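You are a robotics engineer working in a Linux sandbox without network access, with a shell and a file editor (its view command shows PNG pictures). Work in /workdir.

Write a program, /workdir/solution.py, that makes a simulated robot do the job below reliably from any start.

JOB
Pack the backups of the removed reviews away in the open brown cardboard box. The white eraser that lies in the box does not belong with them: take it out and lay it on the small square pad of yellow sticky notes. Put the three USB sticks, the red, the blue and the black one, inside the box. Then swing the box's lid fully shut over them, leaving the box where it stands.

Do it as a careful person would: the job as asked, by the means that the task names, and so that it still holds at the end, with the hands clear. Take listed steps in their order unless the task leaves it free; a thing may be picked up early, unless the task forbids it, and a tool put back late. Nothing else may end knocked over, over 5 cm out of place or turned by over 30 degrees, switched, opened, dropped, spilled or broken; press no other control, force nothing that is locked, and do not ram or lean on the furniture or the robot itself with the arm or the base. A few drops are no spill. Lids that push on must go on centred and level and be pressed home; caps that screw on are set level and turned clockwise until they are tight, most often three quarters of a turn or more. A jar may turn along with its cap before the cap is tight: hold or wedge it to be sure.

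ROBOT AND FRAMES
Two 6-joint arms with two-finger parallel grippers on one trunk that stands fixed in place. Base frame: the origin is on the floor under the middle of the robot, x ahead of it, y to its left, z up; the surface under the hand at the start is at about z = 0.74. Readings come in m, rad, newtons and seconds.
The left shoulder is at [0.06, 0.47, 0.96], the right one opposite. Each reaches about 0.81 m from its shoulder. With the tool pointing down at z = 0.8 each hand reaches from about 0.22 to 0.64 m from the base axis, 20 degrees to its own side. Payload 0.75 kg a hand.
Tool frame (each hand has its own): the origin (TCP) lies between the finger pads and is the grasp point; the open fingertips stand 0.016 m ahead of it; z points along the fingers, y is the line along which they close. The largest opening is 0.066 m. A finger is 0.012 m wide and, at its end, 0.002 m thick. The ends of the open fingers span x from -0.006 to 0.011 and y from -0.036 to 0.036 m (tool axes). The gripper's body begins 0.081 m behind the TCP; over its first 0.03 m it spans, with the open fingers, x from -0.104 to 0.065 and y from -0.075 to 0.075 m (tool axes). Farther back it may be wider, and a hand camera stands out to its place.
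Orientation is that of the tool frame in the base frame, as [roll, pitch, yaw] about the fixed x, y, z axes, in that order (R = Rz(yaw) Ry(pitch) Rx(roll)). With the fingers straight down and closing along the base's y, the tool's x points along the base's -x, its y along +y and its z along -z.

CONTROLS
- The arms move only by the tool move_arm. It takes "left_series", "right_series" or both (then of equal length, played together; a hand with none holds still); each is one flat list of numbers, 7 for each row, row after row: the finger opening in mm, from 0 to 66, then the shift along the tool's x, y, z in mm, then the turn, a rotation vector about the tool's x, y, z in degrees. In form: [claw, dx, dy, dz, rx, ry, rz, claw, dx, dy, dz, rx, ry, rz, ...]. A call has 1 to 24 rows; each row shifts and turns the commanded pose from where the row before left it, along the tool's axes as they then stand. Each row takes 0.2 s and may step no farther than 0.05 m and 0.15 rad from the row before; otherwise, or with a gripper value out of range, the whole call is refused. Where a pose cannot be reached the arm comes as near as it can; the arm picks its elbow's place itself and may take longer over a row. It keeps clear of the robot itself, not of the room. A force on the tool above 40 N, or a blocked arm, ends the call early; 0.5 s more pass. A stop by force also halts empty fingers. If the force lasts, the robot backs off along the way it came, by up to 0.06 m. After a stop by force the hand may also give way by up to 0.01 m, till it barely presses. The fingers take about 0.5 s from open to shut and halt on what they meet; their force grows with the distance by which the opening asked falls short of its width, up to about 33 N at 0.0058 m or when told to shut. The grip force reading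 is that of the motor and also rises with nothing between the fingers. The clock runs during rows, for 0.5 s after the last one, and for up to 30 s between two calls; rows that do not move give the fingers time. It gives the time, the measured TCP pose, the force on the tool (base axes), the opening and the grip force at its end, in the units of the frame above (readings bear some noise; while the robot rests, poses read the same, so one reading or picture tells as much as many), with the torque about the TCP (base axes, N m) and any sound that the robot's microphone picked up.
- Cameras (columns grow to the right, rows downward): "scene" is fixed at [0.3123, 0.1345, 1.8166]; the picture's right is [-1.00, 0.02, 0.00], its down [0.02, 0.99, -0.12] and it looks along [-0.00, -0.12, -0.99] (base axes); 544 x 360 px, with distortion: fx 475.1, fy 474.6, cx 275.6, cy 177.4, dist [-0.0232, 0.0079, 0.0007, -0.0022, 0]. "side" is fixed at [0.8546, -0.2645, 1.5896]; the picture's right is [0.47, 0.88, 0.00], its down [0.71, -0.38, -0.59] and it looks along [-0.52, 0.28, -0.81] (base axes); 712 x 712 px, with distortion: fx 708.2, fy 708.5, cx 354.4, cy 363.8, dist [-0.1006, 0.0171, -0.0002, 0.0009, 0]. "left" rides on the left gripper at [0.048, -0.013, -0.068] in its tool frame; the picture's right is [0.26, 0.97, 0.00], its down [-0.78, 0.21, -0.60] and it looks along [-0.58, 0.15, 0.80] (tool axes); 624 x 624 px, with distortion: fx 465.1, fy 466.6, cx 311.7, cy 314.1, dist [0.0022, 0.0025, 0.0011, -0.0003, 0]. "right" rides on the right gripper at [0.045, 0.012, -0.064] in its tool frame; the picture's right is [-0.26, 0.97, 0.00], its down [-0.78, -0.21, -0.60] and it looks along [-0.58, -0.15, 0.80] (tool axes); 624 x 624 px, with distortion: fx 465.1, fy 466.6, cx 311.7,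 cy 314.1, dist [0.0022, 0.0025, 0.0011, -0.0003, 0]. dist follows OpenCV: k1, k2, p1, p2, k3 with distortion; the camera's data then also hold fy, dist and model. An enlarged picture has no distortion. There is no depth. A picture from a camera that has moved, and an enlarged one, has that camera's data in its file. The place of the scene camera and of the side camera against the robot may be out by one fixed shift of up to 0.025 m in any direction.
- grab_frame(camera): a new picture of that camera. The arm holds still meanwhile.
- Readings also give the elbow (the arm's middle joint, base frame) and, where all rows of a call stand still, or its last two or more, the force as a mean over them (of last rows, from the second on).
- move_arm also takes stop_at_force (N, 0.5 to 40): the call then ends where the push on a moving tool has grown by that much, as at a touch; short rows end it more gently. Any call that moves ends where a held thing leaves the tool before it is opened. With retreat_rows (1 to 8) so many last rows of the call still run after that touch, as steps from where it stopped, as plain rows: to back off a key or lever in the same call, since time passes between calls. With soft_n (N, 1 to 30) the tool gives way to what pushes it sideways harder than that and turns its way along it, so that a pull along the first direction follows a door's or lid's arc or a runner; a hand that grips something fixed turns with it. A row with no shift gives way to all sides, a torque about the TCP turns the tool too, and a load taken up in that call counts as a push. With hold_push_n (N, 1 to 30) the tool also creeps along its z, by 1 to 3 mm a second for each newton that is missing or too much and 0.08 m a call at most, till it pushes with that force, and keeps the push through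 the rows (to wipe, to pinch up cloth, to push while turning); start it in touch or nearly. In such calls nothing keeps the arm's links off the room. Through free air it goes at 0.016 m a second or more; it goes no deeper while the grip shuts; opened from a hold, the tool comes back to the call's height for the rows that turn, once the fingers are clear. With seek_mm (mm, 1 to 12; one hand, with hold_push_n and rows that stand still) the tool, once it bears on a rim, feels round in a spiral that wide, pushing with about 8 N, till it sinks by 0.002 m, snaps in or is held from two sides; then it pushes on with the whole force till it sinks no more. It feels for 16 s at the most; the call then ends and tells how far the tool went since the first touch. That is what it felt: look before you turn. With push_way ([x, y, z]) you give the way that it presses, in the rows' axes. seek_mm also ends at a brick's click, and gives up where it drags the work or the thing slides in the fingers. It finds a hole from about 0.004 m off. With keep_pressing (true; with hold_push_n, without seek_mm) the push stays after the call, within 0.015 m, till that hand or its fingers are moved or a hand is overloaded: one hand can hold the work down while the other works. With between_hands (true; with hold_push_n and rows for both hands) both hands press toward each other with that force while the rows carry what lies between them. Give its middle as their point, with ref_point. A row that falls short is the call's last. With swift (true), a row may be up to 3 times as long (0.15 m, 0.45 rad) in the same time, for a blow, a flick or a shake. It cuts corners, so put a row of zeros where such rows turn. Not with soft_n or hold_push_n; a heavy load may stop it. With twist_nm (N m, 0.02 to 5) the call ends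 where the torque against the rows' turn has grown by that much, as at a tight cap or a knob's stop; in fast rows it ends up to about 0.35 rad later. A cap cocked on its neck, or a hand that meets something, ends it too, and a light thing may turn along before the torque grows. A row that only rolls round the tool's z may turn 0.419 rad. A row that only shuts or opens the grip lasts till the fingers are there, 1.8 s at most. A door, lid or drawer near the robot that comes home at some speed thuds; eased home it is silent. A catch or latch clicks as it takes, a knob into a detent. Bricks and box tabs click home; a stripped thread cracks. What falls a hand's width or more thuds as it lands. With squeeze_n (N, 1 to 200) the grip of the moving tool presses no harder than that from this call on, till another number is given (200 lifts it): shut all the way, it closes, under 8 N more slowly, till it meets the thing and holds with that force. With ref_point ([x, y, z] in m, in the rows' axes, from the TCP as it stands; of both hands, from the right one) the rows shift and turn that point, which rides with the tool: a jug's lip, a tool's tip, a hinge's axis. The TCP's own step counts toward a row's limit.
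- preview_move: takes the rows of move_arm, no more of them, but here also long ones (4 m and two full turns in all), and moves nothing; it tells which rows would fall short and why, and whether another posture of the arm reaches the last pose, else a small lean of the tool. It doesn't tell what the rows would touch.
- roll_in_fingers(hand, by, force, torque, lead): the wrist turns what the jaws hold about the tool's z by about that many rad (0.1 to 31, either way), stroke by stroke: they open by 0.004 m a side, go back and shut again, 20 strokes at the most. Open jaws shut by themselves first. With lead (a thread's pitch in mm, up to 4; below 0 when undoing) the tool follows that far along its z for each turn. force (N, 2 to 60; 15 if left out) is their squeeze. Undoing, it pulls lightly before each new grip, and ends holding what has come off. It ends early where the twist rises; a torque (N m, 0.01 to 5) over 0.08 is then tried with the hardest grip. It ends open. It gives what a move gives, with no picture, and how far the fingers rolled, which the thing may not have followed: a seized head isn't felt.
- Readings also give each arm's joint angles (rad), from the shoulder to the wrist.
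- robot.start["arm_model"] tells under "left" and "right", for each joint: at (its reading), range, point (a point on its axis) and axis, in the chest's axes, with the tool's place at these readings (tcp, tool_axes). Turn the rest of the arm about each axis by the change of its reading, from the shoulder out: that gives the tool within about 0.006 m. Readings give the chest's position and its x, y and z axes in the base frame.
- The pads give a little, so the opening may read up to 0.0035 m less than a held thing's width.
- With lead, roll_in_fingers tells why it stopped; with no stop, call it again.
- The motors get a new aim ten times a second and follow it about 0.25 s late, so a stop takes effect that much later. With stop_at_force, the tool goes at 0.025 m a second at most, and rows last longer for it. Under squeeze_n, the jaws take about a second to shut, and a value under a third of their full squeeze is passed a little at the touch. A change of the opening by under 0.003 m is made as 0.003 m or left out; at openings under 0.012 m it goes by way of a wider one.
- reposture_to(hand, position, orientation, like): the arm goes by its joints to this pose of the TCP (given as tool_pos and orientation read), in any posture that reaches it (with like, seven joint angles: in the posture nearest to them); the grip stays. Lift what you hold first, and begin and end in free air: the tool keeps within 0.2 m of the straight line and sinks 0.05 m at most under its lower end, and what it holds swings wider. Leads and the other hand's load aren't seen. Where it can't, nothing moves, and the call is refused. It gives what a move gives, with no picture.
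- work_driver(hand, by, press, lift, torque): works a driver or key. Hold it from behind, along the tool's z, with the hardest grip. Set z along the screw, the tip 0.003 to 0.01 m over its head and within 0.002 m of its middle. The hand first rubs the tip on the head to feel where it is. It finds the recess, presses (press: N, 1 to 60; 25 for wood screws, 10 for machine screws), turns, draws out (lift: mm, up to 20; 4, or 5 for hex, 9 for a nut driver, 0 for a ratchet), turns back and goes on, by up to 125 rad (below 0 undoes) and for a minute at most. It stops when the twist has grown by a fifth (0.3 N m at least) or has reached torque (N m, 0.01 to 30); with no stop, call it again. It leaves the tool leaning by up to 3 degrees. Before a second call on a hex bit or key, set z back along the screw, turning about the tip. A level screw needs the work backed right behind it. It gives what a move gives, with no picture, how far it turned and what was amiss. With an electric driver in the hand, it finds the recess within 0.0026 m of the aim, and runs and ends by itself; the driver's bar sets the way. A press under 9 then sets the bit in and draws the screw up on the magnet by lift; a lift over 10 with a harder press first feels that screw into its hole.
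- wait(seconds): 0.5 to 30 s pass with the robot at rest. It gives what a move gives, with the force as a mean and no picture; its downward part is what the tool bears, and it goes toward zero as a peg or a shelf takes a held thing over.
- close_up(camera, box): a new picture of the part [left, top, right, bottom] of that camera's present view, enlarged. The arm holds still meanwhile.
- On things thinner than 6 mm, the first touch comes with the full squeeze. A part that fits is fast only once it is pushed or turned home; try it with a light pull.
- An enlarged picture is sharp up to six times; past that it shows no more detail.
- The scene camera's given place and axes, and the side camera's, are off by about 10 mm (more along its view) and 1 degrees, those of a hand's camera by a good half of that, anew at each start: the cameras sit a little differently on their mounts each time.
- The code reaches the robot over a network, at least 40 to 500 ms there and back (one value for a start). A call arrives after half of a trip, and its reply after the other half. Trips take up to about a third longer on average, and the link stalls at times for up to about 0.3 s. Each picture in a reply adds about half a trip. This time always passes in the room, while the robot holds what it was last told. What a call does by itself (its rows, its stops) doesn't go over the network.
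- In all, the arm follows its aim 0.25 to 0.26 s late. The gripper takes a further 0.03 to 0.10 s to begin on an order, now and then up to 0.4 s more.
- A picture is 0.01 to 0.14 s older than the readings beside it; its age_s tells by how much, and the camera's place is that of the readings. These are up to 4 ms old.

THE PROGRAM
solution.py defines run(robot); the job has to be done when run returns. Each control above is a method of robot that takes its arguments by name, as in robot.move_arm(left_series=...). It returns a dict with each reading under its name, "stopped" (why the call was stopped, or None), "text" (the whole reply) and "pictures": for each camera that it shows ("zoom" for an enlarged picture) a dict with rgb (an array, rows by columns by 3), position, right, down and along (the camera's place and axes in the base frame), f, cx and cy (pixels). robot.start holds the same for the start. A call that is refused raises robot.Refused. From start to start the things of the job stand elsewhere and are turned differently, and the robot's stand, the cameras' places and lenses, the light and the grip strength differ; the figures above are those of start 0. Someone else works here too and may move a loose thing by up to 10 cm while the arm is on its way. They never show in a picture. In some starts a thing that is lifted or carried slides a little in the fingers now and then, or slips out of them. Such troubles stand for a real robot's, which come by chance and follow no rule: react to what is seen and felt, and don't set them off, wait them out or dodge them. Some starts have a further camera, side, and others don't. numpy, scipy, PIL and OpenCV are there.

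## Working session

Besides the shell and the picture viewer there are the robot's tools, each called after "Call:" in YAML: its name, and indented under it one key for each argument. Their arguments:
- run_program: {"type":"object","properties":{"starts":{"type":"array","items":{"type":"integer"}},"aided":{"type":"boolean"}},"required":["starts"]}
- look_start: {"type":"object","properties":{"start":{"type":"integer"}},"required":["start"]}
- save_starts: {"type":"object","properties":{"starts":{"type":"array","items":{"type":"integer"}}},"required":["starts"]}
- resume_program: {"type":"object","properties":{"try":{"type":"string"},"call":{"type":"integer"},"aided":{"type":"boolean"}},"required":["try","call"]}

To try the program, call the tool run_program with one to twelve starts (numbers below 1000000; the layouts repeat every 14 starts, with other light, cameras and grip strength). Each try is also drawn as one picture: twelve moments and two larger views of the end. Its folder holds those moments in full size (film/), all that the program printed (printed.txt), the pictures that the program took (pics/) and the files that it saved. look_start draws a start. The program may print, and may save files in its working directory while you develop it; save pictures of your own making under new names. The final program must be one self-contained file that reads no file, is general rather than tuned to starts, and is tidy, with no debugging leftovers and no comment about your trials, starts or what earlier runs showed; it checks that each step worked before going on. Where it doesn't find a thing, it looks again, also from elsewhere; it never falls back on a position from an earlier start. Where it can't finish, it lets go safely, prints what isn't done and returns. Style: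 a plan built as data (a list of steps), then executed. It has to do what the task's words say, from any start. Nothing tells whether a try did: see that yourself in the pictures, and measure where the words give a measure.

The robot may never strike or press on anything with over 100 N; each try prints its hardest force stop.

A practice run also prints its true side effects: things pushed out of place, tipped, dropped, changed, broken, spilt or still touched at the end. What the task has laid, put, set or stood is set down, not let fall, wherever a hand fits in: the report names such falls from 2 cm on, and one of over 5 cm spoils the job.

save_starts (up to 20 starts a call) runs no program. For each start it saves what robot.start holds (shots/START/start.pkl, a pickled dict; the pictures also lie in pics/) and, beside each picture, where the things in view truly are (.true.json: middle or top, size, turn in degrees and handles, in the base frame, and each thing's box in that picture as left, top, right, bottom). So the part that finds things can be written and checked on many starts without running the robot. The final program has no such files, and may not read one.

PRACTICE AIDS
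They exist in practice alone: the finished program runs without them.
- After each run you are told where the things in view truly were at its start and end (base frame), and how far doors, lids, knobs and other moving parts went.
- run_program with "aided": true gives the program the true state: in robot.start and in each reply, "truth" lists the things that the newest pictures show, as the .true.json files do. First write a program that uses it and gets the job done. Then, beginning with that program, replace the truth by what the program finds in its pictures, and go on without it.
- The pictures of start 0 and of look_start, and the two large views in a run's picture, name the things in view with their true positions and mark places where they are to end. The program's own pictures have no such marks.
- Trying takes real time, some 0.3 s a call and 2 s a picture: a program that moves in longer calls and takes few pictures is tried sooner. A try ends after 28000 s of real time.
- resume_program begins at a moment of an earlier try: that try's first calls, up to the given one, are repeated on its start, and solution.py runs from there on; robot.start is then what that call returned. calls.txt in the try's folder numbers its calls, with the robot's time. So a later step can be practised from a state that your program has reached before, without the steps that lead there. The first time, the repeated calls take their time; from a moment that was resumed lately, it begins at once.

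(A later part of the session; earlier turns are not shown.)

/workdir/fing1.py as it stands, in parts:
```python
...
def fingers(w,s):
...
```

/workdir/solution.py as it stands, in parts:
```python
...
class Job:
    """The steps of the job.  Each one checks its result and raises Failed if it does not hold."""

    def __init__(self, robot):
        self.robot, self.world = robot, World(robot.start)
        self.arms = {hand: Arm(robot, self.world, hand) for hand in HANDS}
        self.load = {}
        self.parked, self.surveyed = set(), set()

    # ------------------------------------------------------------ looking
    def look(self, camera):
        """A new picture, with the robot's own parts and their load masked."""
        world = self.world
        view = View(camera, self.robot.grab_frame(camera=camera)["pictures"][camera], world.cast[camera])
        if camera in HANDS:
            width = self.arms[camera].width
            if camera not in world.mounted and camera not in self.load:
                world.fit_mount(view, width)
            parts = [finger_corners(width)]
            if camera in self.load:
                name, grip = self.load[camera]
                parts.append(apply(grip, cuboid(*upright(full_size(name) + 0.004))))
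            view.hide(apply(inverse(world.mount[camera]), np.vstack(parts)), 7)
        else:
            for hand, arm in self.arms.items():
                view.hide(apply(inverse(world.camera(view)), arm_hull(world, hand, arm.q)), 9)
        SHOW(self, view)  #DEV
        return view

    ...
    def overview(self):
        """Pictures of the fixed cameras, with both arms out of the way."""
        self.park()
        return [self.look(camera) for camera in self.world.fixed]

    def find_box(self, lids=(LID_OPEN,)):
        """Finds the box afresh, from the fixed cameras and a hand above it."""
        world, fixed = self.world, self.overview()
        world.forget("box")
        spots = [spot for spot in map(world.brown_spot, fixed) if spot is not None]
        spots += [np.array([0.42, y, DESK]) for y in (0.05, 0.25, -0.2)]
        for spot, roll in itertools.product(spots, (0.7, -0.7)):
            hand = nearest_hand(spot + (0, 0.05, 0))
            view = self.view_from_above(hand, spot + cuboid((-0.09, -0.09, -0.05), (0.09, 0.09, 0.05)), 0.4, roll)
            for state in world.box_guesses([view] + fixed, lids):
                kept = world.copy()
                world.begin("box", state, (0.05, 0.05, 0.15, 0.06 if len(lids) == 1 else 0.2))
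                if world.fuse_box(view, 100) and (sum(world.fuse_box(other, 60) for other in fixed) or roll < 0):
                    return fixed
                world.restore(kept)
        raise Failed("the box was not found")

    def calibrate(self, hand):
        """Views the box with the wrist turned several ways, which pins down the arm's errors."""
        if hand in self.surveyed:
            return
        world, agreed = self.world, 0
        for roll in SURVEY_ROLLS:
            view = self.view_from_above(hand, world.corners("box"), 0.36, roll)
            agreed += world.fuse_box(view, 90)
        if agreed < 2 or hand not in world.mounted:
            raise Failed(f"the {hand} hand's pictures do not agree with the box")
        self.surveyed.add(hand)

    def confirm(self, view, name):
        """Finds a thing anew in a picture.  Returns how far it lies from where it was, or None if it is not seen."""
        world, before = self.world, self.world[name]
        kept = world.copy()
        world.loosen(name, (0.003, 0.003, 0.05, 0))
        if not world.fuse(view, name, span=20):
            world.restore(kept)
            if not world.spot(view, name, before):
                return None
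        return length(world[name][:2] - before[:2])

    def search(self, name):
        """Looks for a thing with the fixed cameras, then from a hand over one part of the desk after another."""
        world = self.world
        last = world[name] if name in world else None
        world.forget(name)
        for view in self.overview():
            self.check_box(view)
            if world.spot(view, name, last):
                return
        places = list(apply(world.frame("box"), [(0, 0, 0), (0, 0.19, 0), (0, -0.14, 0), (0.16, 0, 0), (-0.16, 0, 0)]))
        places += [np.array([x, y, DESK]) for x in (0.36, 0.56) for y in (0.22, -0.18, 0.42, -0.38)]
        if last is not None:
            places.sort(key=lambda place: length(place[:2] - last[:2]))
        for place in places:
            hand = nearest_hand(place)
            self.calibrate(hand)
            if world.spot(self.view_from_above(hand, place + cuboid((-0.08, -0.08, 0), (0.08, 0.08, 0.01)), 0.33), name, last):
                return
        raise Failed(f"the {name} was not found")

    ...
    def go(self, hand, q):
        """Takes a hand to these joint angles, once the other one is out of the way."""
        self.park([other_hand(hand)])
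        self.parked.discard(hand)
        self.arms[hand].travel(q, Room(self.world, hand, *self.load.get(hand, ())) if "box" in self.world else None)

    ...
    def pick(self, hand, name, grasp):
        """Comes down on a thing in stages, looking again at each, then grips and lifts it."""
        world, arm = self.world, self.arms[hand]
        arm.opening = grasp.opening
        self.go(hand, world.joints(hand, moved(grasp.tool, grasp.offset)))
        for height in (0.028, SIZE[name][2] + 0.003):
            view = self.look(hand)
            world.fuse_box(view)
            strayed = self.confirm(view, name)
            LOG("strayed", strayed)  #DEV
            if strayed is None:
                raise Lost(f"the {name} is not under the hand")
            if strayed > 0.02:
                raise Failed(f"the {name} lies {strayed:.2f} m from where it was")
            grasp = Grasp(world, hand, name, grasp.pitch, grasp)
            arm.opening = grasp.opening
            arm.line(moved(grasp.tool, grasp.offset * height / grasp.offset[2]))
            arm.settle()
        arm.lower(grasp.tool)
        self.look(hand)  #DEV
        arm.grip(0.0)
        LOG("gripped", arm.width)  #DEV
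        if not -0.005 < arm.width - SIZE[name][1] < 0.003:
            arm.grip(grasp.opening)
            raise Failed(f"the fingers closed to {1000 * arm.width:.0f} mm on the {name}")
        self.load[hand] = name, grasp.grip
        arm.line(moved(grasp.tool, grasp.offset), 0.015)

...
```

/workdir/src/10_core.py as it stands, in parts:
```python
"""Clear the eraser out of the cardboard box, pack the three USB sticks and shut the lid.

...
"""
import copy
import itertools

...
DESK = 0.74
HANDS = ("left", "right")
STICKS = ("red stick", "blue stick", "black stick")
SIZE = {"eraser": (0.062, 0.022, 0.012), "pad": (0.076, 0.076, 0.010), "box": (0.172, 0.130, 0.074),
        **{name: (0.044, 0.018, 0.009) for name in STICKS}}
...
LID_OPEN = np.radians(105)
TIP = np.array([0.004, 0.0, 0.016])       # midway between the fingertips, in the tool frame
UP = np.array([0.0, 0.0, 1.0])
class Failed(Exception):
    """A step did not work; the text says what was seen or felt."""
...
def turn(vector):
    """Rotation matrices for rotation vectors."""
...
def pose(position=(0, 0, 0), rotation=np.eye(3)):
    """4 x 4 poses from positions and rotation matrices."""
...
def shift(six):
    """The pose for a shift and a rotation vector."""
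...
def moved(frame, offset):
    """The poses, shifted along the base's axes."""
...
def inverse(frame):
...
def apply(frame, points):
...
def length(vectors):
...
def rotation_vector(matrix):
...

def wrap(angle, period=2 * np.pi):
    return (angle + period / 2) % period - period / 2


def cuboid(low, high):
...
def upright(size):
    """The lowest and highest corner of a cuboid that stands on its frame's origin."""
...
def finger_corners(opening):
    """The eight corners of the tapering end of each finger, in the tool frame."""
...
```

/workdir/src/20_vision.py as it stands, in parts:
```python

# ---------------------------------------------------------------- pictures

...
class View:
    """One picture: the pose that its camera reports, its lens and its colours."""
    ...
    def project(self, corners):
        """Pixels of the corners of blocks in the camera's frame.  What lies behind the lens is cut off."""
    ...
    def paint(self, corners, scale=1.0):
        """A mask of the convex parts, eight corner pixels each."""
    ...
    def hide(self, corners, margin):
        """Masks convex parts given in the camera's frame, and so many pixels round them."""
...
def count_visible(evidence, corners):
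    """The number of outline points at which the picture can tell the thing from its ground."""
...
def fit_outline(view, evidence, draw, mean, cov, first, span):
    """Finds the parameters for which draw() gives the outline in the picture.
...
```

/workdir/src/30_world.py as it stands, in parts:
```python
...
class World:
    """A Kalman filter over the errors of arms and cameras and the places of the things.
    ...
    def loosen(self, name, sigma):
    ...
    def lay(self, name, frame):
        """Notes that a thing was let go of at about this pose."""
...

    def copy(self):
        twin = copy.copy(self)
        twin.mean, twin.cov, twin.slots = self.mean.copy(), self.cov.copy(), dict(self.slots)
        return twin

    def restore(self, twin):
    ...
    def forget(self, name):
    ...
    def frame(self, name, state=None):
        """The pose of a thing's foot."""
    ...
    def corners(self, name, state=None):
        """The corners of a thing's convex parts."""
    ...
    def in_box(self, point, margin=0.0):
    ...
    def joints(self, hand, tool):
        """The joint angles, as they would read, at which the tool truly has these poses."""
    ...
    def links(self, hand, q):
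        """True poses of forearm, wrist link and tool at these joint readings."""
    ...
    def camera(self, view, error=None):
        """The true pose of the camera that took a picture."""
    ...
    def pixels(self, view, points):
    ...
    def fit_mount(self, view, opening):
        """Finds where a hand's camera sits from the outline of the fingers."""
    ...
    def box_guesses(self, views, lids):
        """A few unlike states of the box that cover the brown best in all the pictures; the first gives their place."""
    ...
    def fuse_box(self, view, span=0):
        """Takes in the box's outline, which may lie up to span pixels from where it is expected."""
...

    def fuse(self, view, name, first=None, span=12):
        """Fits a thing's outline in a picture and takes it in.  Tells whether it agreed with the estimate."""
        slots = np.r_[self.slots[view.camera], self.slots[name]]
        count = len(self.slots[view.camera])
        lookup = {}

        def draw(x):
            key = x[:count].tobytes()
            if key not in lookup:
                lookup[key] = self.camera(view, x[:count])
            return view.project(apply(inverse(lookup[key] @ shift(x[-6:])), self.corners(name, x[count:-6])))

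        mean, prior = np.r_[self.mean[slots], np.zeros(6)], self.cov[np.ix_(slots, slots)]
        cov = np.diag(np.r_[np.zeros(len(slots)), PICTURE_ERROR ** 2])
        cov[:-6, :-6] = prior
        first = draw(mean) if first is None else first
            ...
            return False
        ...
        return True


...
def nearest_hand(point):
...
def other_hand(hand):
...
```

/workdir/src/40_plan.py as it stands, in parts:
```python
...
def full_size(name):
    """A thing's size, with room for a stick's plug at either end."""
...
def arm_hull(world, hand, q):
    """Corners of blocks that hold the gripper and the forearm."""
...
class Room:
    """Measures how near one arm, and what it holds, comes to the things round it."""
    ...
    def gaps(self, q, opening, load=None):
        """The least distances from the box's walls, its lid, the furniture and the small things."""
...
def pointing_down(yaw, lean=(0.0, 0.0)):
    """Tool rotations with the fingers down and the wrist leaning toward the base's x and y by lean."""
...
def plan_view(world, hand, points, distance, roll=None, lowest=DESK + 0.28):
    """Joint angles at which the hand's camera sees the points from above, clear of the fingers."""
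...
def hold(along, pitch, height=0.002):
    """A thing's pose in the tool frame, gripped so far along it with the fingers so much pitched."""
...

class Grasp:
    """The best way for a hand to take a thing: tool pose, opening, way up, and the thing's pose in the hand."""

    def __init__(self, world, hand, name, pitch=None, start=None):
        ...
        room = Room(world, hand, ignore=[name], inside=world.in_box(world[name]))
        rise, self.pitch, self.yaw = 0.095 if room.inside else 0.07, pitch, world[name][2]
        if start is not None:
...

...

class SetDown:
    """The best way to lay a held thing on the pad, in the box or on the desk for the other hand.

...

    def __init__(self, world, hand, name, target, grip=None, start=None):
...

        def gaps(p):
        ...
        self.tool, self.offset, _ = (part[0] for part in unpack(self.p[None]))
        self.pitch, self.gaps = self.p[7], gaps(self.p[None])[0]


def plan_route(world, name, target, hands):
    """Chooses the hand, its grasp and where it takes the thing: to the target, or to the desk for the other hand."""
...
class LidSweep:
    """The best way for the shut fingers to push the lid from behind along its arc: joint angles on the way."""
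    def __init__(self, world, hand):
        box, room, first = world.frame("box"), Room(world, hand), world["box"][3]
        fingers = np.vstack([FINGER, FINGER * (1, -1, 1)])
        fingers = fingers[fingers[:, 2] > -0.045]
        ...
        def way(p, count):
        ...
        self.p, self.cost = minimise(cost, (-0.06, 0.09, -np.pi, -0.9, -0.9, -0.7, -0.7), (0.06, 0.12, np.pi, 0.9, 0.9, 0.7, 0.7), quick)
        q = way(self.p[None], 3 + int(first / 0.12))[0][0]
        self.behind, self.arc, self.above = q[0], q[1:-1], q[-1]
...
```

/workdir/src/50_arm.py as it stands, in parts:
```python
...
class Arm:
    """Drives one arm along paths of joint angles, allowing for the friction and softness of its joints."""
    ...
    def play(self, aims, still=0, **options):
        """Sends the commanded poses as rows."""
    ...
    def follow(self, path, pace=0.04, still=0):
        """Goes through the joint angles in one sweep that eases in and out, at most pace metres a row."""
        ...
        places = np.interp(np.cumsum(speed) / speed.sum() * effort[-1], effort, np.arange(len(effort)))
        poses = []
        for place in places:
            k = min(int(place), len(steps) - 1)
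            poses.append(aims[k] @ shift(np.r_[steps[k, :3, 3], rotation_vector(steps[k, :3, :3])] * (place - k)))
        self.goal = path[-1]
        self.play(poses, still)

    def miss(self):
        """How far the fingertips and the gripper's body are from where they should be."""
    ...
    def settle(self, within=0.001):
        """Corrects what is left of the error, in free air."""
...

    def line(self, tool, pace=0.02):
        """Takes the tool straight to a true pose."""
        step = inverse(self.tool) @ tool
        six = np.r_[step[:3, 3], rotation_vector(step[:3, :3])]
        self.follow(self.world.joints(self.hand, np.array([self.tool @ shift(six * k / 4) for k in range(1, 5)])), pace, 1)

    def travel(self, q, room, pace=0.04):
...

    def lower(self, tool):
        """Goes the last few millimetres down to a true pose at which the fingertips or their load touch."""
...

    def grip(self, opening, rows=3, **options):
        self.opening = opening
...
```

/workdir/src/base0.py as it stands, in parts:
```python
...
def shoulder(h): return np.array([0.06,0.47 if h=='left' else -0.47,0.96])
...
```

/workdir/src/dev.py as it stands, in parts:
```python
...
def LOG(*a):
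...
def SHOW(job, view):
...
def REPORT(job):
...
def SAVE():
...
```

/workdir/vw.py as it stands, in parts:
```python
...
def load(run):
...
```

Call:
run_program:
  starts: [14,17,19]
  aided: true

```text
start 14: the program ran to its end; ended at 56 s after 38 calls; force stops 0; side effects: none; picture: runs/010_start14/film.png
truly, at the start (base frame, m): eraser middle [0.399, 0.014, 0.75], turned -74.0 degrees; sticky notes middle [0.505, 0.243, 0.745], turned 152.0 degrees; usb stick middle [0.397, 0.24, 0.744], turned 37.0 degrees; cardboard box middle [0.399, 0.054, 0.777], turned -90.0 degrees; usb stick middle [0.321, -0.138, 0.744], turned -122.0 degrees; usb stick middle [0.544, -0.28, 0.744], turned -14.0 degrees; box lid middle [0.482, 0.054, 0.888], turned to 105.0 degrees (shut 0.0, open 110.0)
truly, at the end (base frame, m): eraser middle [0.4, 0.012, 0.75], turned -74.0 degrees; sticky notes middle [0.505, 0.243, 0.745], turned 152.0 degrees; usb stick middle [0.397, 0.24, 0.744], turned 37.0 degrees; cardboard box middle [0.4, 0.052, 0.777], turned -90.0 degrees; usb stick middle [0.321, -0.138, 0.744], turned -122.0 degrees; usb stick middle [0.544, -0.28, 0.744], turned -14.0 degrees; box lid middle [0.391, 0.052, 0.815], turned to -0.0 degrees (shut 0.0, open 110.0)
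truly, parts that move: box lid turns from 0 (shut) to 110 (open) degrees: 105 at the start, -0 to 105 on the way, -0 at the end; mouse back button slides from 0 (shut) to 1 (open) mm: -0 at the start, -0 to -0 on the way, -0 at the end; right arrow key slides from 0 (shut) to 1 (open) mm: -0 at the start, -0 to -0 on the way, -0 at the end; mouse forward button slides from 0 (shut) to 1 (open) mm: -0 at the start, -0 to -0 on the way, -0 at the end; down arrow key slides from 0 (shut) to 1 (open) mm: -0 at the start, -0 to -0 on the way, -0 at the end; right shift key slides from 0 (shut) to 1 (open) mm: -0 at the start, -0 to -0 on the way, -0 at the end; up arrow key slides from 0 (shut) to 1 (open) mm: -0 at the start, -0 to -0 on the way, -0 at the end; left mouse button slides from 0 (shut) to 1 (open) mm: -0 at the start, -0 to -0 on the way, -0 at the end
fuse left box 119 123 0.4
[20] path 2 short 0.0000 trials 0
[24] fuse left box 127 156 1.0
[24] fuse scene pad 66 65 1.5
[24] fuse scene eraser 35 35 0.1
[24] fuse scene red stick 28 28 0.0
[24] fuse scene blue stick 30 30 0.0
[24] fuse scene black stick 20 28 0.0
[24]     right [0. 0. 0. 0. 0. 0.] sd [0.02  0.015 0.02  0.04  0.045 0.05 ]
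[24]     left [ 0.004   0.0003  0.0032 -0.0077  0.0121  0.0231] sd [0.0112 0.0096 0.0104 0.0051 0.0055 0.0088]
[24]     box [  0.3968   0.0547 270.3545   1.8384] sd [0.0053 0.0049 0.0098 0.0053]
[24]     pad [ 0.5097  0.2493 61.0844 -0.    ] sd [0.0062 0.0064 0.0275 0.0005]
[24]     eraser [  0.4008   0.0168 104.1209   0.004 ] sd [0.006  0.0056 0.0367 0.0005]
[24]     red stick [ 0.3925  0.2404 36.4945  0.    ] sd [0.0059 0.0059 0.0406 0.0005]
[24]     blue stick [ 0.3229 -0.1306 57.3569 -0.    ] sd [0.0065 0.0054 0.0387 0.0005]
[24]     black stick [  0.5372  -0.2787 165.1208  -0.    ] sd [0.0078 0.0062 0.0436 0.0005]
[24] lid left 3.1442496472593326 [-0.0169  0.1127 -0.0794  0.1004  0.4213  0.1198 -0.1151]
[24] path 4 short 0.0000 trials 91
[32] settle 0 [ 0.4  1.  -1.8] [0. 0. 0. 0. 0. 0.]
[34] arc [ 0.7555  0.3039 -7.6425] [ 24.4 -17.8   2.4] [(None, [0.399, 0.054, 0.777], -90.0, 0), (86.6, [0.458, 0.054, 0.89], None, None)]
[36] arc [ 0.7506  0.5379 -6.3013] [ 19.7 -18.1   1. ] [(None, [0.399, 0.054, 0.777], -90.0, 0), (60.1, [0.426, 0.054, 0.88], None, None)]
[38] arc [ 1.4411  0.3153 -2.1099] [ 5.8 -6.9  3.3] [(None, [0.399, 0.054, 0.777], -90.0, 0), (35.8, [0.403, 0.054, 0.858], None, None)]
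[40] arc [ 1.1769 -1.1466  2.584 ] [ 3.1 -3.4  5.7] [(None, [0.399, 0.054, 0.777], -90.0, 0), (18.9, [0.393, 0.054, 0.839], None, None)]
[42] TEXT ['heard: thud']
[42] arc [0.4057 0.8049 2.1602] [-13.8  18.9   3.4] [(None, [0.399, 0.054, 0.777], -90.0, 0), (-0.0, [0.39, 0.054, 0.815], None, None)]
[43] press 0.003 [0.6499 0.095  2.1641] [-7.5 12.1  7.9] [(None, [0.399, 0.054, 0.777], -90.0, 0), (-0.0, [0.39, 0.053, 0.815], None, None)]
[45] press 0.008 [ 1.4524 -0.896   2.2393] [ 0.8  0.3 16.4] [(None, [0.4, 0.053, 0.777], -90.0, 0), (-0.0, [0.39, 0.053, 0.815], None, None)]
[48] press 0.014 [ 2.0492 -1.4954  1.9229] [-1.8  2.3 21.9] [(None, [0.4, 0.052, 0.777], -90.0, 0), (-0.0, [0.391, 0.052, 0.815], None, None)]
[50] off [(None, [0.4, 0.052, 0.777], -90.0, 0), (-0.0, [0.391, 0.052, 0.815], None, None)]
[50] path 3 short 0.0000 trials 92
[56] [(None, [0.4, 0.052, 0.777], -90.0, 0), (-0.0, [0.391, 0.052, 0.815], None, None)]

start 17: the program ran to its end; ended at 76 s after 38 calls; force stops 0; side effects: none; picture: runs/010_start17/film.png
truly, at the start (base frame, m): eraser middle [0.41, 0.091, 0.75], turned 110.0 degrees; sticky notes middle [0.48, 0.316, 0.745], turned -149.0 degrees; usb stick middle [0.337, 0.268, 0.744], turned -52.0 degrees; cardboard box middle [0.413, 0.051, 0.777], turned 94.0 degrees; usb stick middle [0.343, -0.141, 0.744], turned 132.0 degrees; usb stick middle [0.518, -0.199, 0.744], turned -140.0 degrees; box lid middle [0.33, 0.045, 0.888], turned to 105.0 degrees (shut 0.0, open 110.0)
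truly, at the end (base frame, m): eraser middle [0.412, 0.089, 0.75], turned 110.0 degrees; sticky notes middle [0.48, 0.316, 0.745], turned -149.0 degrees; usb stick middle [0.337, 0.268, 0.744], turned -52.0 degrees; cardboard box middle [0.414, 0.049, 0.777], turned 94.0 degrees; usb stick middle [0.343, -0.141, 0.744], turned 132.0 degrees; usb stick middle [0.518, -0.199, 0.744], turned -140.0 degrees; box lid middle [0.424, 0.05, 0.815], turned to -0.0 degrees (shut 0.0, open 110.0)
truly, parts that move: box lid turns from 0 (shut) to 110 (open) degrees: 105 at the start, -0 to 105 on the way, -0 at the end; mouse back button slides from 0 (shut) to 1 (open) mm: -0 at the start, -0 to -0 on the way, -0 at the end; right arrow key slides from 0 (shut) to 1 (open) mm: -0 at the start, -0 to -0 on the way, -0 at the end; mouse forward button slides from 0 (shut) to 1 (open) mm: -0 at the start, -0 to -0 on the way, -0 at the end; down arrow key slides from 0 (shut) to 1 (open) mm: -0 at the start, -0 to -0 on the way, -0 at the end; right shift key slides from 0 (shut) to 1 (open) mm: -0 at the start, -0 to -0 on the way, -0 at the end; left mouse button slides from 0 (shut) to 1 (open) mm: -0 at the start, -0 to -0 on the way, -0 at the end; right mouse button slides from 0 (shut) to 1 (open) mm: -0 at the start, -0 to -0 on the way, -0 at the end
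rials 0
[26] fuse left box 162 165 2.9
[26] path 2 short 0.0000 trials 0
[30] fuse left box 136 138 0.9
[30] fuse scene pad 68 68 1.3
[30] fuse scene eraser 46 46 0.0
[30] fuse scene red stick 30 30 0.0
[30] fuse scene blue stick 32 32 0.0
[30] fuse scene black stick 26 34 0.0
[30]     right [0. 0. 0. 0. 0. 0.] sd [0.02  0.015 0.02  0.04  0.045 0.05 ]
[30]     left [-0.013  -0.0002 -0.0069  0.0435  0.0321  0.0513] sd [0.0113 0.0099 0.0107 0.0067 0.0056 0.011 ]
[30]     box [ 0.4076  0.0501 94.1554  1.8385] sd [0.0055 0.0049 0.01   0.008 ]
[30]     pad [  0.4796   0.3192 121.2332   0.    ] sd [0.0061 0.0059 0.0205 0.0005]
[30]     eraser [  0.4089   0.0898 110.172    0.004 ] sd [0.0058 0.0055 0.0253 0.0005]
[30]     red stick [  0.3295   0.2749 128.2329   0.    ] sd [0.006  0.0057 0.036  0.0005]
[30]     blue stick [  0.3459  -0.1524 132.3578   0.    ] sd [0.0067 0.0058 0.0357 0.0005]
[30]     black stick [ 0.5255 -0.2016 39.5837 -0.    ] sd [0.0069 0.0062 0.0364 0.0005]
[30] lid left 1.0859059821855672 [-0.0008  0.11   -3.0604 -0.3135 -0.1043 -0.0458 -0.0031]
[30] path 3 short 0.0000 trials 91
[43] settle 0 [0.2 0.4 0.3] [0. 0. 0. 0. 0. 0.]
[45] arc [-0.833   0.8188 -1.6494] [-10.1  17.2  -2.5] [(None, [0.413, 0.051, 0.777], 94.0, 0), (86.5, [0.354, 0.047, 0.89], None, None)]
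[48] arc [-0.2305  2.5094 -1.4835] [-12.6  17.1  -3.6] [(None, [0.413, 0.051, 0.777], 94.0, 0), (62.2, [0.384, 0.049, 0.881], None, None)]
[51] arc [ 0.2444  0.1815 -1.4637] [-15.1  18.3  -2. ] [(None, [0.413, 0.051, 0.777], 94.0, 0), (37.6, [0.408, 0.051, 0.86], None, None)]
[54] arc [-0.4118  0.6135 -0.8824] [-15.9  17.    0.5] [(None, [0.413, 0.051, 0.777], 94.0, 0), (19.3, [0.419, 0.051, 0.839], None, None)]
[56] arc [ 0.5507  0.2807 -0.5451] [-13.8  13.2   2.4] [(None, [0.413, 0.051, 0.777], 94.0, 0), (0.8, [0.422, 0.052, 0.816], None, None)]
[59] press 0.003 [ 0.9279 -0.1011 -2.4464] [ 13.3 -14.7  11.2] [(None, [0.413, 0.051, 0.777], 94.0, 0), (-0.0, [0.422, 0.052, 0.815], None, None)]
[61] press 0.008 [ 1.6176 -0.4355 -2.6719] [ 11.5 -12.3  14.9] [(None, [0.414, 0.05, 0.777], 94.0, 0), (-0.0, [0.423, 0.051, 0.815], None, None)]
[64] press 0.014 [ 2.3899 -0.9885 -2.7283] [ 10. -10.  17.] [(None, [0.414, 0.05, 0.777], 94.0, 0), (-0.0, [0.424, 0.05, 0.815], None, None)]
[67] off [(None, [0.414, 0.049, 0.777], 94.0, 0), (-0.0, [0.424, 0.05, 0.815], None, None)]
[67] path 2 short 0.0000 trials 0
[75] [(None, [0.414, 0.049, 0.777], 94.0, 0), (-0.0, [0.424, 0.05, 0.815], None, None)]

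start 19: the program ran to its end; ended at 54 s after 37 calls; force stops 0; side effects: none; picture: runs/010_start19/film.png
truly, at the start (base frame, m): eraser middle [0.478, 0.051, 0.75], turned 36.0 degrees; sticky notes middle [0.46, 0.35, 0.745], turned -43.0 degrees; usb stick middle [0.257, 0.258, 0.744], turned -107.0 degrees; cardboard box middle [0.44, 0.038, 0.777], turned 20.0 degrees; usb stick middle [0.432, -0.098, 0.744], turned -160.0 degrees; usb stick middle [0.406, -0.238, 0.744], turned -138.0 degrees; box lid middle [0.412, 0.116, 0.888], turned to 105.0 degrees (shut 0.0, open 110.0); right arrow key middle [0.674, 0.31, 0.746], slid to -0.0 (shut 0.0, open 0.001)
truly, at the end (base frame, m): eraser middle [0.481, 0.046, 0.75], turned 36.0 degrees; sticky notes middle [0.46, 0.35, 0.745], turned -43.0 degrees; usb stick middle [0.257, 0.258, 0.744], turned -107.0 degrees; cardboard box middle [0.444, 0.033, 0.777], turned 20.0 degrees; usb stick middle [0.432, -0.098, 0.744], turned -160.0 degrees; usb stick middle [0.406, -0.238, 0.744], turned -138.0 degrees; box lid middle [0.447, 0.024, 0.815], turned to -0.0 degrees (shut 0.0, open 110.0)
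truly, parts that move: box lid turns from 0 (shut) to 110 (open) degrees: 105 at the start, -0 to 105 on the way, -0 at the end; right arrow key slides from 0 (shut) to 1 (open) mm: -0 at the start, -0 to -0 on the way, -0 at the end; down arrow key slides from 0 (shut) to 1 (open) mm: -0 at the start, -0 to -0 on the way, -0 at the end; right shift key slides from 0 (shut) to 1 (open) mm: -0 at the start, -0 to -0 on the way, -0 at the end; up arrow key slides from 0 (shut) to 1 (open) mm: -0 at the start, -0 to -0 on the way, -0 at the end; enter key slides from 0 (shut) to 1 (open) mm: -0 at the start, -0 to -0 on the way, -0 at the end; quote key slides from 0 (shut) to 1 (open) mm: -0 at the start, -0 to -0 on the way, -0 at the end; left mouse button slides from 0 (shut) to 1 (open) mm: -0 at the start, -0 to -0 on the way, -0 at the end
20] fuse left box 152 155 0.1
[20] path 2 short 0.0000 trials 0
[24] fuse left box 141 143 0.6
[24] fuse scene pad 66 66 0.0
[24] fuse scene eraser 43 44 0.1
[24] fuse scene red stick 30 30 0.0
[24] fuse scene blue stick 34 34 0.0
[24] fuse scene black stick 34 34 0.0
[24]     right [0. 0. 0. 0. 0. 0.] sd [0.02  0.015 0.02  0.04  0.045 0.05 ]
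[24]     left [-0.0147 -0.0034  0.0012  0.0388 -0.0376  0.0338] sd [0.0111 0.0098 0.0108 0.0062 0.0053 0.0105]
[24]     box [ 0.446   0.0341 19.3223  1.8469] sd [0.0052 0.0051 0.0094 0.007 ]
[24]     pad [ 0.4683  0.3542 47.6051 -0.    ] sd [0.0062 0.0065 0.0234 0.0005]
[24]     eraser [ 0.4853  0.0507 36.274   0.004 ] sd [0.0058 0.0058 0.0274 0.0005]
[24]     red stick [ 0.2641  0.2654 73.4823 -0.    ] sd [0.006  0.0062 0.0388 0.0005]
[24]     blue stick [ 0.4451 -0.0993 18.548   0.    ] sd [0.0061 0.0056 0.0342 0.0005]
[24]     black stick [ 0.4174 -0.2385 41.871   0.    ] sd [0.0067 0.0057 0.032  0.0005]
[24] lid left 1.7401494288746713 [-0.0012  0.1097  1.9036 -0.0749  0.3459 -0.1222  0.1317]
[24] path 3 short 0.0000 trials 91
[30] settle 0 [-2.2  0.3  1. ] [0. 0. 0. 0. 0. 0.]
[32] arc [-0.6036  1.138   0.0551] [-13.4  12.4  -3.8] [(None, [0.44, 0.038, 0.777], 20.0, 0), (86.9, [0.42, 0.094, 0.89], None, None)]
[34] arc [-1.1464  1.6144 -0.2243] [-15.5  16.3  -3.2] [(None, [0.44, 0.038, 0.777], 20.0, 0), (61.7, [0.43, 0.065, 0.881], None, None)]
[36] arc [ 0.133   2.0327 -1.0607] [-17.8  20.6  -3.4] [(None, [0.44, 0.038, 0.777], 20.0, 0), (35.9, [0.439, 0.042, 0.859], None, None)]
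[37] arc [-0.2478  1.3972 -0.9407] [-19.9  23.6  -2.9] [(None, [0.44, 0.038, 0.777], 20.0, 0), (16.8, [0.442, 0.032, 0.836], None, None)]
[39] TEXT ['heard: thud']
[39] arc [0.7694 0.142  3.4126] [-16.2  19.8   3.2] [(None, [0.441, 0.037, 0.777], 20.0, 0), (-0.0, [0.444, 0.028, 0.815], None, None)]
[41] press 0.003 [ 1.2586 -1.0495  3.1992] [-2.6  3.5  8.5] [(None, [0.441, 0.036, 0.777], 20.0, 0), (-0.0, [0.444, 0.027, 0.815], None, None)]
[43] press 0.008 [ 2.4214 -2.1591  2.9454] [ 6.8 -9.9 13.7] [(None, [0.442, 0.035, 0.777], 20.0, 0), (-0.0, [0.445, 0.026, 0.815], None, None)]
[45] press 0.014 [ 3.9508 -3.7921  3.0483] [ 11.9 -15.2  17.6] [(None, [0.444, 0.033, 0.777], 20.0, 0), (-0.0, [0.447, 0.024, 0.815], None, None)]
[47] off [(None, [0.444, 0.033, 0.777], 20.0, 0), (-0.0, [0.447, 0.024, 0.815], None, None)]
[47] path 3 short 0.0000 trials 91
[54] [(None, [0.444, 0.033, 0.777], 20.0, 0), (-0.0, [0.447, 0.024, 0.815], None, None)]
```

```bash
cd /workdir && cat > src/60_job.py <<'E'


# ---------------------------------------------------------------- the job

SURVEY_ROLLS = np.radians([40, 110, -40, -110])
ANY_LID = np.radians([105, 80, 55, 30, 0])
SHUT = np.radians(2.5)


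class Job:
    """The steps of the job.  Each one checks its result and raises Failed if it does not hold."""

    def __init__(self, robot):
        self.robot, self.world = robot, World(robot.start)
        self.arms = {hand: Arm(robot, self.world, hand) for hand in HANDS}
        self.load = {}       # hand: the thing it holds and that thing's pose in the tool frame
        self.way_out = {}    # hand: the pose to go back up to from a tight place
        self.missing = {}    # thing: the point near which it was lost from sight
        self.parked, self.calibrated = set(), set()

    # ------------------------------------------------------------ looking

    def look(self, camera):
        """A new picture, with the robot's own parts and their load masked."""
        world = self.world
        view = View(camera, self.robot.grab_frame(camera=camera)["pictures"][camera], world.cast[camera])
        SHOW(self, view)  #DEV
        if camera not in HANDS:
            for hand, arm in self.arms.items():
                view.hide(apply(inverse(world.camera(view)), arm_hull(world, hand, arm.q)), 9)
            return view
        width, lens = self.arms[camera].width, inverse(world.mount[camera])
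        if camera not in world.mounted and camera not in self.load:
            world.fit_mount(view, width)
        view.hide(apply(inverse(world.mount[camera]), finger_corners(width)), 7)
        if camera in self.load:
            name, grip = self.load[camera]
            grip = fit_grip(view, name, lens, grip)
            self.load[camera] = name, grip
            view.hide(apply(lens @ grip, cuboid(*upright(full_size(name)))), 15)
        return view

    def view_from_above(self, hand, points, distance, roll=None):
        self.go(hand, plan_view(self.world, hand, points, distance, roll))
        return self.look(hand)

    def overview(self):
        """Pictures of the fixed cameras, with both arms out of the way."""
        self.park()
        return [self.look(camera) for camera in self.world.fixed]

    def find_box(self, lids):
        """Finds the box afresh, from the fixed cameras and a hand above it."""
        world, fixed = self.world, self.overview()
        world.forget("box")
        spots = [spot for spot in map(world.brown_spot, fixed) if spot is not None]
        spots += [np.array([0.42, y, DESK + 0.08]) for y in (0.05, 0.25, -0.2)]
        for spot, roll in itertools.product(spots, (0.7, -0.7)):
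            view = self.view_from_above(nearest_hand(spot + 0.08), spot + cuboid([-0.08] * 3, [0.08] * 3), 0.4, roll)
            for state in world.box_guesses([view] + fixed, lids):
                kept = world.copy()
                world.begin("box", state, (0.05, 0.05, 0.15, 0.06 if len(lids) == 1 else 0.2))
                if world.fuse_box(view, 100) and (sum(world.fuse_box(other, 60) for other in fixed) or roll < 0):
                    return fixed
                world.restore(kept)
        raise Failed("the box was not found")

    def calibrate(self, hand):
        """Views the box with the wrist turned several ways, which pins down the arm's errors."""
        if hand in self.calibrated:
            return
        world, agreed = self.world, 0
        for roll in SURVEY_ROLLS:
            view = self.view_from_above(hand, world.corners("box"), 0.36, roll)
            agreed += world.fuse_box(view, 90)
        if agreed < 2 or hand not in world.mounted:
            world.forget("box")
            raise Failed(f"the {hand} hand's pictures do not agree with the box")
        self.calibrated.add(hand)

    def check_box(self, view, lid_play=0.02):
        """Takes the box in again, allowing for a nudge.  Raises Failed if the picture shows it elsewhere."""
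        self.world.loosen("box", (0.002, 0.002, 0.02, lid_play))
        fused, misfit = self.world.fuse_box(view), self.world.box_misfit(view)
        LOG("check box", view.camera, fused, "misfit %.3f" % misfit)  #DEV
        if misfit > (0.25 if fused else 0.12):
            raise BoxMoved("the box or its lid is not where it was")
        return fused

    def confirm(self, view, name):
        """Finds a thing anew in a picture.  Returns how far it lies from where it was, or None if it is not seen."""
        world, before = self.world, self.world[name]
        kept = world.copy()
        world.loosen(name, (0.004, 0.004, 0.06, 0))
        if not world.fuse(view, name, span=20):
            world.restore(kept)
            if not world.spot(view, name, before):
                return None
        return length(world[name][:2] - before[:2])

    def lose(self, name, point=None):
        self.missing[name] = self.world[name] if point is None else point
        self.world.forget(name)

    def locate(self, name):
        """Unless its place is known, looks for a thing: where it was lost, over the whole desk, then part by part."""
        world, last = self.world, self.missing.get(name)
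        if "box" not in world:
            self.find_box(ANY_LID)
        if name in world:
            return
        for view in self.overview():
            if view.camera == "scene":
                self.check_box(view)
            if world.spot(view, name, last):
                return
        places = list(apply(world.frame("box"), [(0, 0, 0), (0, 0.19, 0), (0, -0.14, 0), (0.16, 0, 0), (-0.16, 0, 0)]))
        places += [np.array([x, y, DESK]) for x in (0.34, 0.54) for y in (0.22, -0.18, 0.42, -0.38)]
        if last is not None:
            places = sorted(places + [np.r_[last[:2], DESK]], key=lambda place: length(place[:2] - last[:2]))
        for place in places:
            hand = nearest_hand(place + 0.08)
            self.calibrate(hand)
            if world.spot(self.view_from_above(hand, place + cuboid((-0.08, -0.08, 0), (0.08, 0.08, 0.01)), 0.33), name, last):
                return
        raise Failed(f"the {name} was not found")

    def lies_on(self, name, target):
        if target == "box":
            return self.world.in_box(self.world[name], 0.005)
        return length(self.world[name][:2] - self.world[target][:2]) < 0.012

    # ------------------------------------------------------------ moving

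    def travel(self, hand, q):
        room = Room(self.world, hand, *self.load.get(hand, ())) if "box" in self.world else None
        self.arms[hand].travel(q, room)

    def go(self, hand, q):
        """Takes a hand to these joint angles, once the other one is out of the way."""
        self.park([other_hand(hand)])
        self.parked.discard(hand)
        self.travel(hand, q)

    def park(self, hands=HANDS):
        for hand in hands:
            if hand not in self.parked:
                side = np.sign(self.world.chain[hand].shoulder[1])
                self.travel(hand, self.world.joints(hand, pose((0.27, 0.47 * side, 1.08), pointing_down(0.0))))
                self.parked.add(hand)

    def come_up(self, hand):
        """Leaves a tight place by the way the hand came in."""
        if hand in self.way_out:
            self.arms[hand].line(self.way_out[hand], 0.015)
            del self.way_out[hand]

    def pick(self, hand, name, grasp):
        """Comes down on a thing in stages, looking again at each, then grips and lifts it."""
        world, arm = self.world, self.arms[hand]
        arm.opening = grasp.opening
        self.go(hand, world.joints(hand, grasp.above(grasp.rise)))
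        for height in (0.03, SIZE[name][2] + 0.003):
            view = self.look(hand)
            if hand not in self.way_out:
                self.check_box(view)
            strayed = self.confirm(view, name)
            LOG("strayed", strayed)  #DEV
            if strayed is None:
                self.lose(name)
                raise Failed(f"the {name} is not under the hand")
            if strayed > 0.015:
                raise Failed(f"the {name} lies {strayed:.2f} m from where it was")
            grasp = Grasp(world, hand, name, grasp.pitch, grasp)
            arm.opening = grasp.opening
            if hand not in self.way_out:
                arm.line(grasp.above(grasp.rise))
                arm.settle(0.003)
            self.way_out[hand] = grasp.above(grasp.rise)
            arm.descend(grasp.above(height))
            arm.settle()
        if arm.touch_down(grasp.tool) > 0.7 * SIZE[name][2]:
            raise Failed(f"the fingers were stopped above the {name}")
        arm.grip(0.0)
        LOG("gripped", arm.width)  #DEV
        if not SIZE[name][2] - 0.003 < arm.width < SIZE[name][1] + 0.003:
            width = arm.width
            arm.grip(max(grasp.opening, width + 0.006))
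            raise Failed(f"the fingers closed to {1000 * width:.0f} mm on the {name}")
        self.load[hand] = name, grasp.grip
        self.come_up(hand)
        self.check_hold(hand)
        self.look(hand)

    def check_hold(self, hand):
        """Raises Failed, and notes where it went, if the fingers have lost their load."""
        arm = self.arms[hand]
        if hand in self.load and arm.width < 0.005:
            name, _ = self.load.pop(hand)
            self.lose(name, arm.tool[:3, 3])
            raise Failed(f"the {name} slipped out of the fingers")

    def place(self, hand, target):
        """Carries the held thing over, looks at the target again, sets the thing down and looks where it lies."""
        world, arm, (name, grip) = self.world, self.arms[hand], self.load[hand]
        down = SetDown(world, hand, name, target, grip)
        LOG("down", down.p, down.gaps)  #DEV
        self.go(hand, world.joints(hand, down.above(down.rise)))
        self.check_hold(hand)
        view = self.look(hand)
        self.check_box(view)
        strayed = self.confirm(view, target) if target == "pad" else 0
        if strayed is None:
            self.lose(target)
        if strayed is None or strayed > 0.02:
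            raise Failed(f"the {target} is not where it was")
        grip = self.load[hand][1]
        down = SetDown(world, hand, name, target, grip, down.p)
        arm.line(down.above(down.rise))
        arm.settle(0.003)
        self.way_out[hand] = down.above(down.rise)
        arm.descend(down.above(0.016))
        arm.settle(0.0015)
        if arm.touch_down(down.tool) > 0.015:
            raise Failed(f"the {name} was stopped above the {target}")
        self.check_hold(hand)
        del self.load[hand]
        arm.grip(max(down.opening, arm.width + 0.007))
        world.lay(name, arm.tool @ grip)
        self.come_up(hand)
        arm.grip(0.04, 1)
        view = self.look(hand)
        self.check_box(view)
        strayed = self.confirm(view, name)
        LOG("laid", strayed)  #DEV
        if strayed is None:
            self.lose(name)
        if target == "pad":
            self.confirm(view, target)

    def recover(self):
        """After a failure: notes a lost load and brings the hands up into free air."""
        for hand, arm in self.arms.items():
            with contextlib.suppress(Failed, self.robot.Refused):
                arm.play([], 2)
                self.check_hold(hand)
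            with contextlib.suppress(Failed, self.robot.Refused):
                self.come_up(hand)

    def let_go(self):
        """Gives up: lays down what a hand still holds and takes the hands away."""
        for hand in list(self.load):
            with contextlib.suppress(Failed, self.robot.Refused):
                self.place(hand, "desk")
        self.recover()
        with contextlib.suppress(Failed, self.robot.Refused):
            self.park()

    # ------------------------------------------------------------ steps

    def survey(self):
        """Finds the box and the things, and the left arm's errors."""
        fixed = self.find_box([LID_OPEN])
        self.calibrate("left")
        for view, name in itertools.product(fixed, ("pad", "eraser") + STICKS):
            if name not in self.world:
                self.world.spot(view, name, self.world["box"] if name == "eraser" else None)
        REPORT(self)  #DEV

    def put(self, name, target):
        """Lays a thing on the pad or in the box, by way of the desk if no one hand reaches both."""
        world, hands = self.world, HANDS
        for _ in range(4):
            self.locate(target)
            if self.load:
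                hand, place = next(iter(self.load)), self.bound_for
            else:
                self.locate(name)
                if self.lies_on(name, target):
                    return
                hand, grasp, place = plan_route(world, name, target, hands)
                if hand not in self.calibrated:
                    self.calibrate(hand)
                    grasp = Grasp(world, hand, name, grasp.pitch, grasp)
                LOG("put", name, hand, place, grasp.p, grasp.gaps)  #DEV
                self.bound_for = place
                self.pick(hand, name, grasp)
            self.place(hand, place)
            hands = HANDS if place == target else (other_hand(hand),)
        raise Failed(f"the {name} does not stay where it is laid")

    def inspect(self, goals):
        """Looks again at things that were put away, and puts right any that is no longer in its place."""
        for name, target in goals:
            self.locate(target)
        for target in {target for _, target in goals}:
            hand = nearest_hand(self.world[target] + 0.08)
            self.calibrate(hand)
            view = self.view_from_above(hand, self.world.corners(target)[:8], 0.3)
            self.check_box(view)
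            for name in [target] * (target != "box") + [name for name, place in goals if place == target]:
                if name in self.world and self.confirm(view, name) is None:
                    self.lose(name)
        for name, target in goals:
            self.put(name, target)

    def shut(self):
        """Pushes the lid over from behind, eases it home and looks whether it is shut."""
        world = self.world
        for press in (0.003, 0.008, 0.014):
            self.locate("box")
            sweep = min((LidSweep(world, hand) for hand in HANDS), key=lambda sweep: sweep.cost + 3 * (sweep.hand not in self.calibrated))
            hand, arm = sweep.hand, self.arms[sweep.hand]
            if hand not in self.calibrated:
                self.calibrate(hand)
                sweep = LidSweep(world, hand)
            LOG("lid", hand, sweep.cost, sweep.p)  #DEV
            arm.opening = 0.0
            self.go(hand, sweep.behind)
            self.check_box(self.look(hand))
            arm.settle(0.003)
            self.way_out[hand] = world.links(hand, sweep.above)[2]
            world.set_lid(0.0)
            arm.follow(sweep.arc[:-1], 0.012)
            arm.follow(sweep.arc[-1:], 0.002)
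            arm.touch_down(world.links(hand, sweep.arc[-1])[2], press)
            self.come_up(hand)
            arm.opening = 0.066
            if self.measure_lid(hand) < SHUT:
                return
        raise Failed(f"the lid stands {np.degrees(world['box'][3]):.0f} degrees open")

    def measure_lid(self, hand):
        world = self.world
        world.loosen("box", (0.003, 0.003, 0.03, 0.1))
        for roll in (0.7, -0.7):
            fused = world.fuse_box(self.view_from_above(hand, world.corners("box"), 0.3, roll), 40)
            LOG("lid", fused, np.degrees(world["box"][3]), np.degrees(np.sqrt(np.diag(world.cov)[world.slots["box"]][3])))  #DEV
        return world["box"][3]


class BoxMoved(Failed):
    """The box has to be found afresh."""


PACKED = tuple((name, "box") for name in STICKS)
PLAN = [
    ("find the box and the things", Job.survey, ()),
    ("lay the eraser on the pad", Job.put, ("eraser", "pad")),
    ("put the red stick in the box", Job.put, ("red stick", "box")),
    ("put the blue stick in the box", Job.put, ("blue stick", "box")),
    ("put the black stick in the box", Job.put, ("black stick", "box")),
    ("see that the three sticks are in the box", Job.inspect, (PACKED,)),
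    ("shut the lid", Job.shut, ()),
    ("see that the eraser is on the pad", Job.inspect, ((("eraser", "pad"),),)),
    ("take the hands clear", Job.park, ()),
]
ATTEMPTS = 7


def run(robot):
    job = Job(robot)
    for index, (text, step, arguments) in enumerate(PLAN):
        LOG("=====", text)  #DEV
        for _ in range(ATTEMPTS):
            try:
                step(job, *arguments)
                break
            except (Failed, robot.Refused) as problem:
                print(f"{text}: {problem}")
                job.recover()
                if isinstance(problem, BoxMoved):
                    job.park()
                    job.world.forget("box")
        else:
            job.let_go()
            print("Not done: " + "; ".join(text for text, _, _ in PLAN[index:]))
            return
    print("Done: the eraser is on the pad, the sticks are in the box and the lid is shut.")
E
python3 - <<'E'
s=open('/workdir/src/10_core.py').read()
s=s.replace("import copy\n","import contextlib\nimport copy\n")
open('/workdir/src/10_core.py','w').write(s)

s=open('/workdir/src/20_vision.py').read()
s+='''

def fit_grip(view, name, lens, grip):
    """The pose in the tool frame of a held thing, which may have slid or turned between the fingers."""
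    def slid(x):
        return pose(TIP + x[:3]) @ pose(rotation=turn(x[3:])) @ pose(-TIP) @ grip

    def draw(x):
        return view.project(apply(lens @ slid(x), cuboid(*upright(SIZE[name]))))

    evidence, spread = view.evidence(name), np.diag(np.square([0.006, 0.0007, 0.002, 0.02, 0.1, 0.02]))
    x, _, fitting, chi_square = fit_outline(view, evidence, draw, np.zeros(6), spread, draw(np.zeros(6)), 36)
    LOG("grip", name, fitting, count_visible(evidence, draw(x)), "%.1f" % chi_square, x)  #DEV
    return slid(x) if fitting > max(20, 0.6 * count_visible(evidence, draw(x))) and chi_square < 30 else grip
'''
open('/workdir/src/20_vision.py','w').write(s)

s=open('/workdir/src/30_world.py').read()
s=s.replace('''    def fuse(self, view''','''    def box_misfit(self, view):
        """The share of the box's picture that disagrees with its estimate, but for a thin rim."""
        evidence, mask = view.evidence("box"), view.paint(self.pixels(view, self.corners("box")))
        rim = np.ones((11 if view.camera in HANDS else 5,) * 2, np.uint8)
        ring = cv2.dilate(mask, rim, iterations=12) > cv2.dilate(mask, rim)
        wrong = (evidence[cv2.erode(mask, rim) > 0] < -0.5).sum() + (evidence[ring] > 0.5).sum()
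        return wrong / max((evidence[mask > 0] != 0).sum(), 0.04 * mask.size if view.camera in HANDS else 500)

    def fuse(self, view''')
s=s.replace('''    def copy(self):''','''    def set_lid(self, angle):
        self.mean[self.slots["box"][3]] = angle

    def copy(self):''')
open('/workdir/src/30_world.py','w').write(s)

s=open('/workdir/src/40_plan.py').read()
s=s.replace('''class Grasp:
''','''class Stance:
    """A tool pose at a thing's level, and the straight way up from it."""

    tool = offset = rise = None

    def above(self, height):
        return moved(self.tool, self.offset * height / self.rise)


class Grasp(Stance):
''').replace("class SetDown:","class SetDown(Stance):")
s=s.replace("rise, self.pitch, self.yaw = 0.095 if room.inside else 0.07, pitch, world[name][2]","rise = self.rise = 0.095 if room.inside else 0.07\n        self.pitch, self.yaw = pitch, world[name][2]")
s=s.replace("        self.pitch, self.gaps = self.p[7], gaps(self.p[None])[0]\n","        self.pitch, self.rise = self.p[7], rise\n        self.gaps = gaps(self.p[None])[0]  #DEV\n")
s=s.replace('''        box, room, first = world.frame("box"), Room(world, hand), world["box"][3]
''','''        self.hand, box, room, first = hand, world.frame("box"), Room(world, hand), max(world["box"][3], 0.15)
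''')
s=s.replace("q = way(self.p[None], 3 + int(first / 0.12))[0][0]","q = way(self.p[None], 2 + int(first / 0.16))[0][0]")
open('/workdir/src/40_plan.py','w').write(s)

s=open('/workdir/src/50_arm.py').read()
a=s.index('    def lower(');b=s.index('    def grip(')
s=s[:a]+'''    def descend(self, tool):
        """Goes straight down to a true pose in short stages, and no farther if the arm is held back."""
        begin = self.tool
        stages = int(np.ceil(length(tool[:3, 3] - begin[:3, 3]) / 0.028))
        for stage in range(1, stages + 1):
            self.line(between(begin, tool, stage / stages), 0.012, 0)
            if self.miss()[0, 2] > 0.014:
                raise Failed("the hand was held back on its way down")

    def touch_down(self, tool, press=0.001):
        """Goes the last millimetres down till the tool is there or rests on something.  Returns the height left."""
        trim = self.trim.copy()
        self.line(moved(tool, -press * UP), 0.006)
        for _ in range(2):
            short = self.miss()[0, 2]
            LOG("touch", np.round(self.miss()[0] * 1000, 1), self.force)  #DEV
            if short < press + 0.0012:
                break
            self.trim += (self.goal - self.q) * min(1, 0.004 / short)
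            self.follow([self.goal], still=1)
            if self.miss()[0, 2] > short - 0.0008:
                break
        LOG("down", np.round(self.miss()[0] * 1000, 1), self.force)  #DEV
        self.trim = trim
        return self.miss()[0, 2] - press

'''+s[b:]
s=s.replace('''    def line(self, tool, pace=0.02):
        """Takes the tool straight to a true pose."""
        step = inverse(self.tool) @ tool
        six = np.r_[step[:3, 3], rotation_vector(step[:3, :3])]
        self.follow(self.world.joints(self.hand, np.array([self.tool @ shift(six * k / 4) for k in range(1, 5)])), pace, 1)
''','''    def line(self, tool, pace=0.02, still=1):
        """Takes the tool straight to a true pose."""
        poses = np.array([between(self.tool, tool, k / 4) for k in range(1, 5)])
        self.follow(self.world.joints(self.hand, poses), pace, still)
''')
s=s.replace('''        poses = []
        for place in places:
            k = min(int(place), len(steps) - 1)
            poses.append(aims[k] @ shift(np.r_[steps[k, :3, 3], rotation_vector(steps[k, :3, :3])] * (place - k)))
        self.goal = path[-1]
        self.play(poses, still)
''','''        whole = np.minimum(places.astype(int), len(steps) - 1)
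        self.goal = path[-1]
        self.play([between(aims[k], aims[k + 1], place - k) for k, place in zip(whole, places)], still)
''')
open('/workdir/src/50_arm.py','w').write(s)
s=open('/workdir/src/10_core.py').read()
s=s.replace('''def wrap(''','''def between(one, other, share):
    """The pose that share of the way from one pose to the other."""
    step = inverse(one) @ other
    return one @ shift(np.r_[step[:3, 3], rotation_vector(step[:3, :3])] * share)


def wrap(''')
open('/workdir/src/10_core.py','w').write(s)
E
cat >> src/dev.py <<'E'
if 'run' in globals():
    _run = run
    def run(robot):
        try: _run(robot)
        finally:
            SAVE(); print('.\n' * 1100)
E
python3 build.py dev && python3 -c "import solution"
```

```text
(no output)
```

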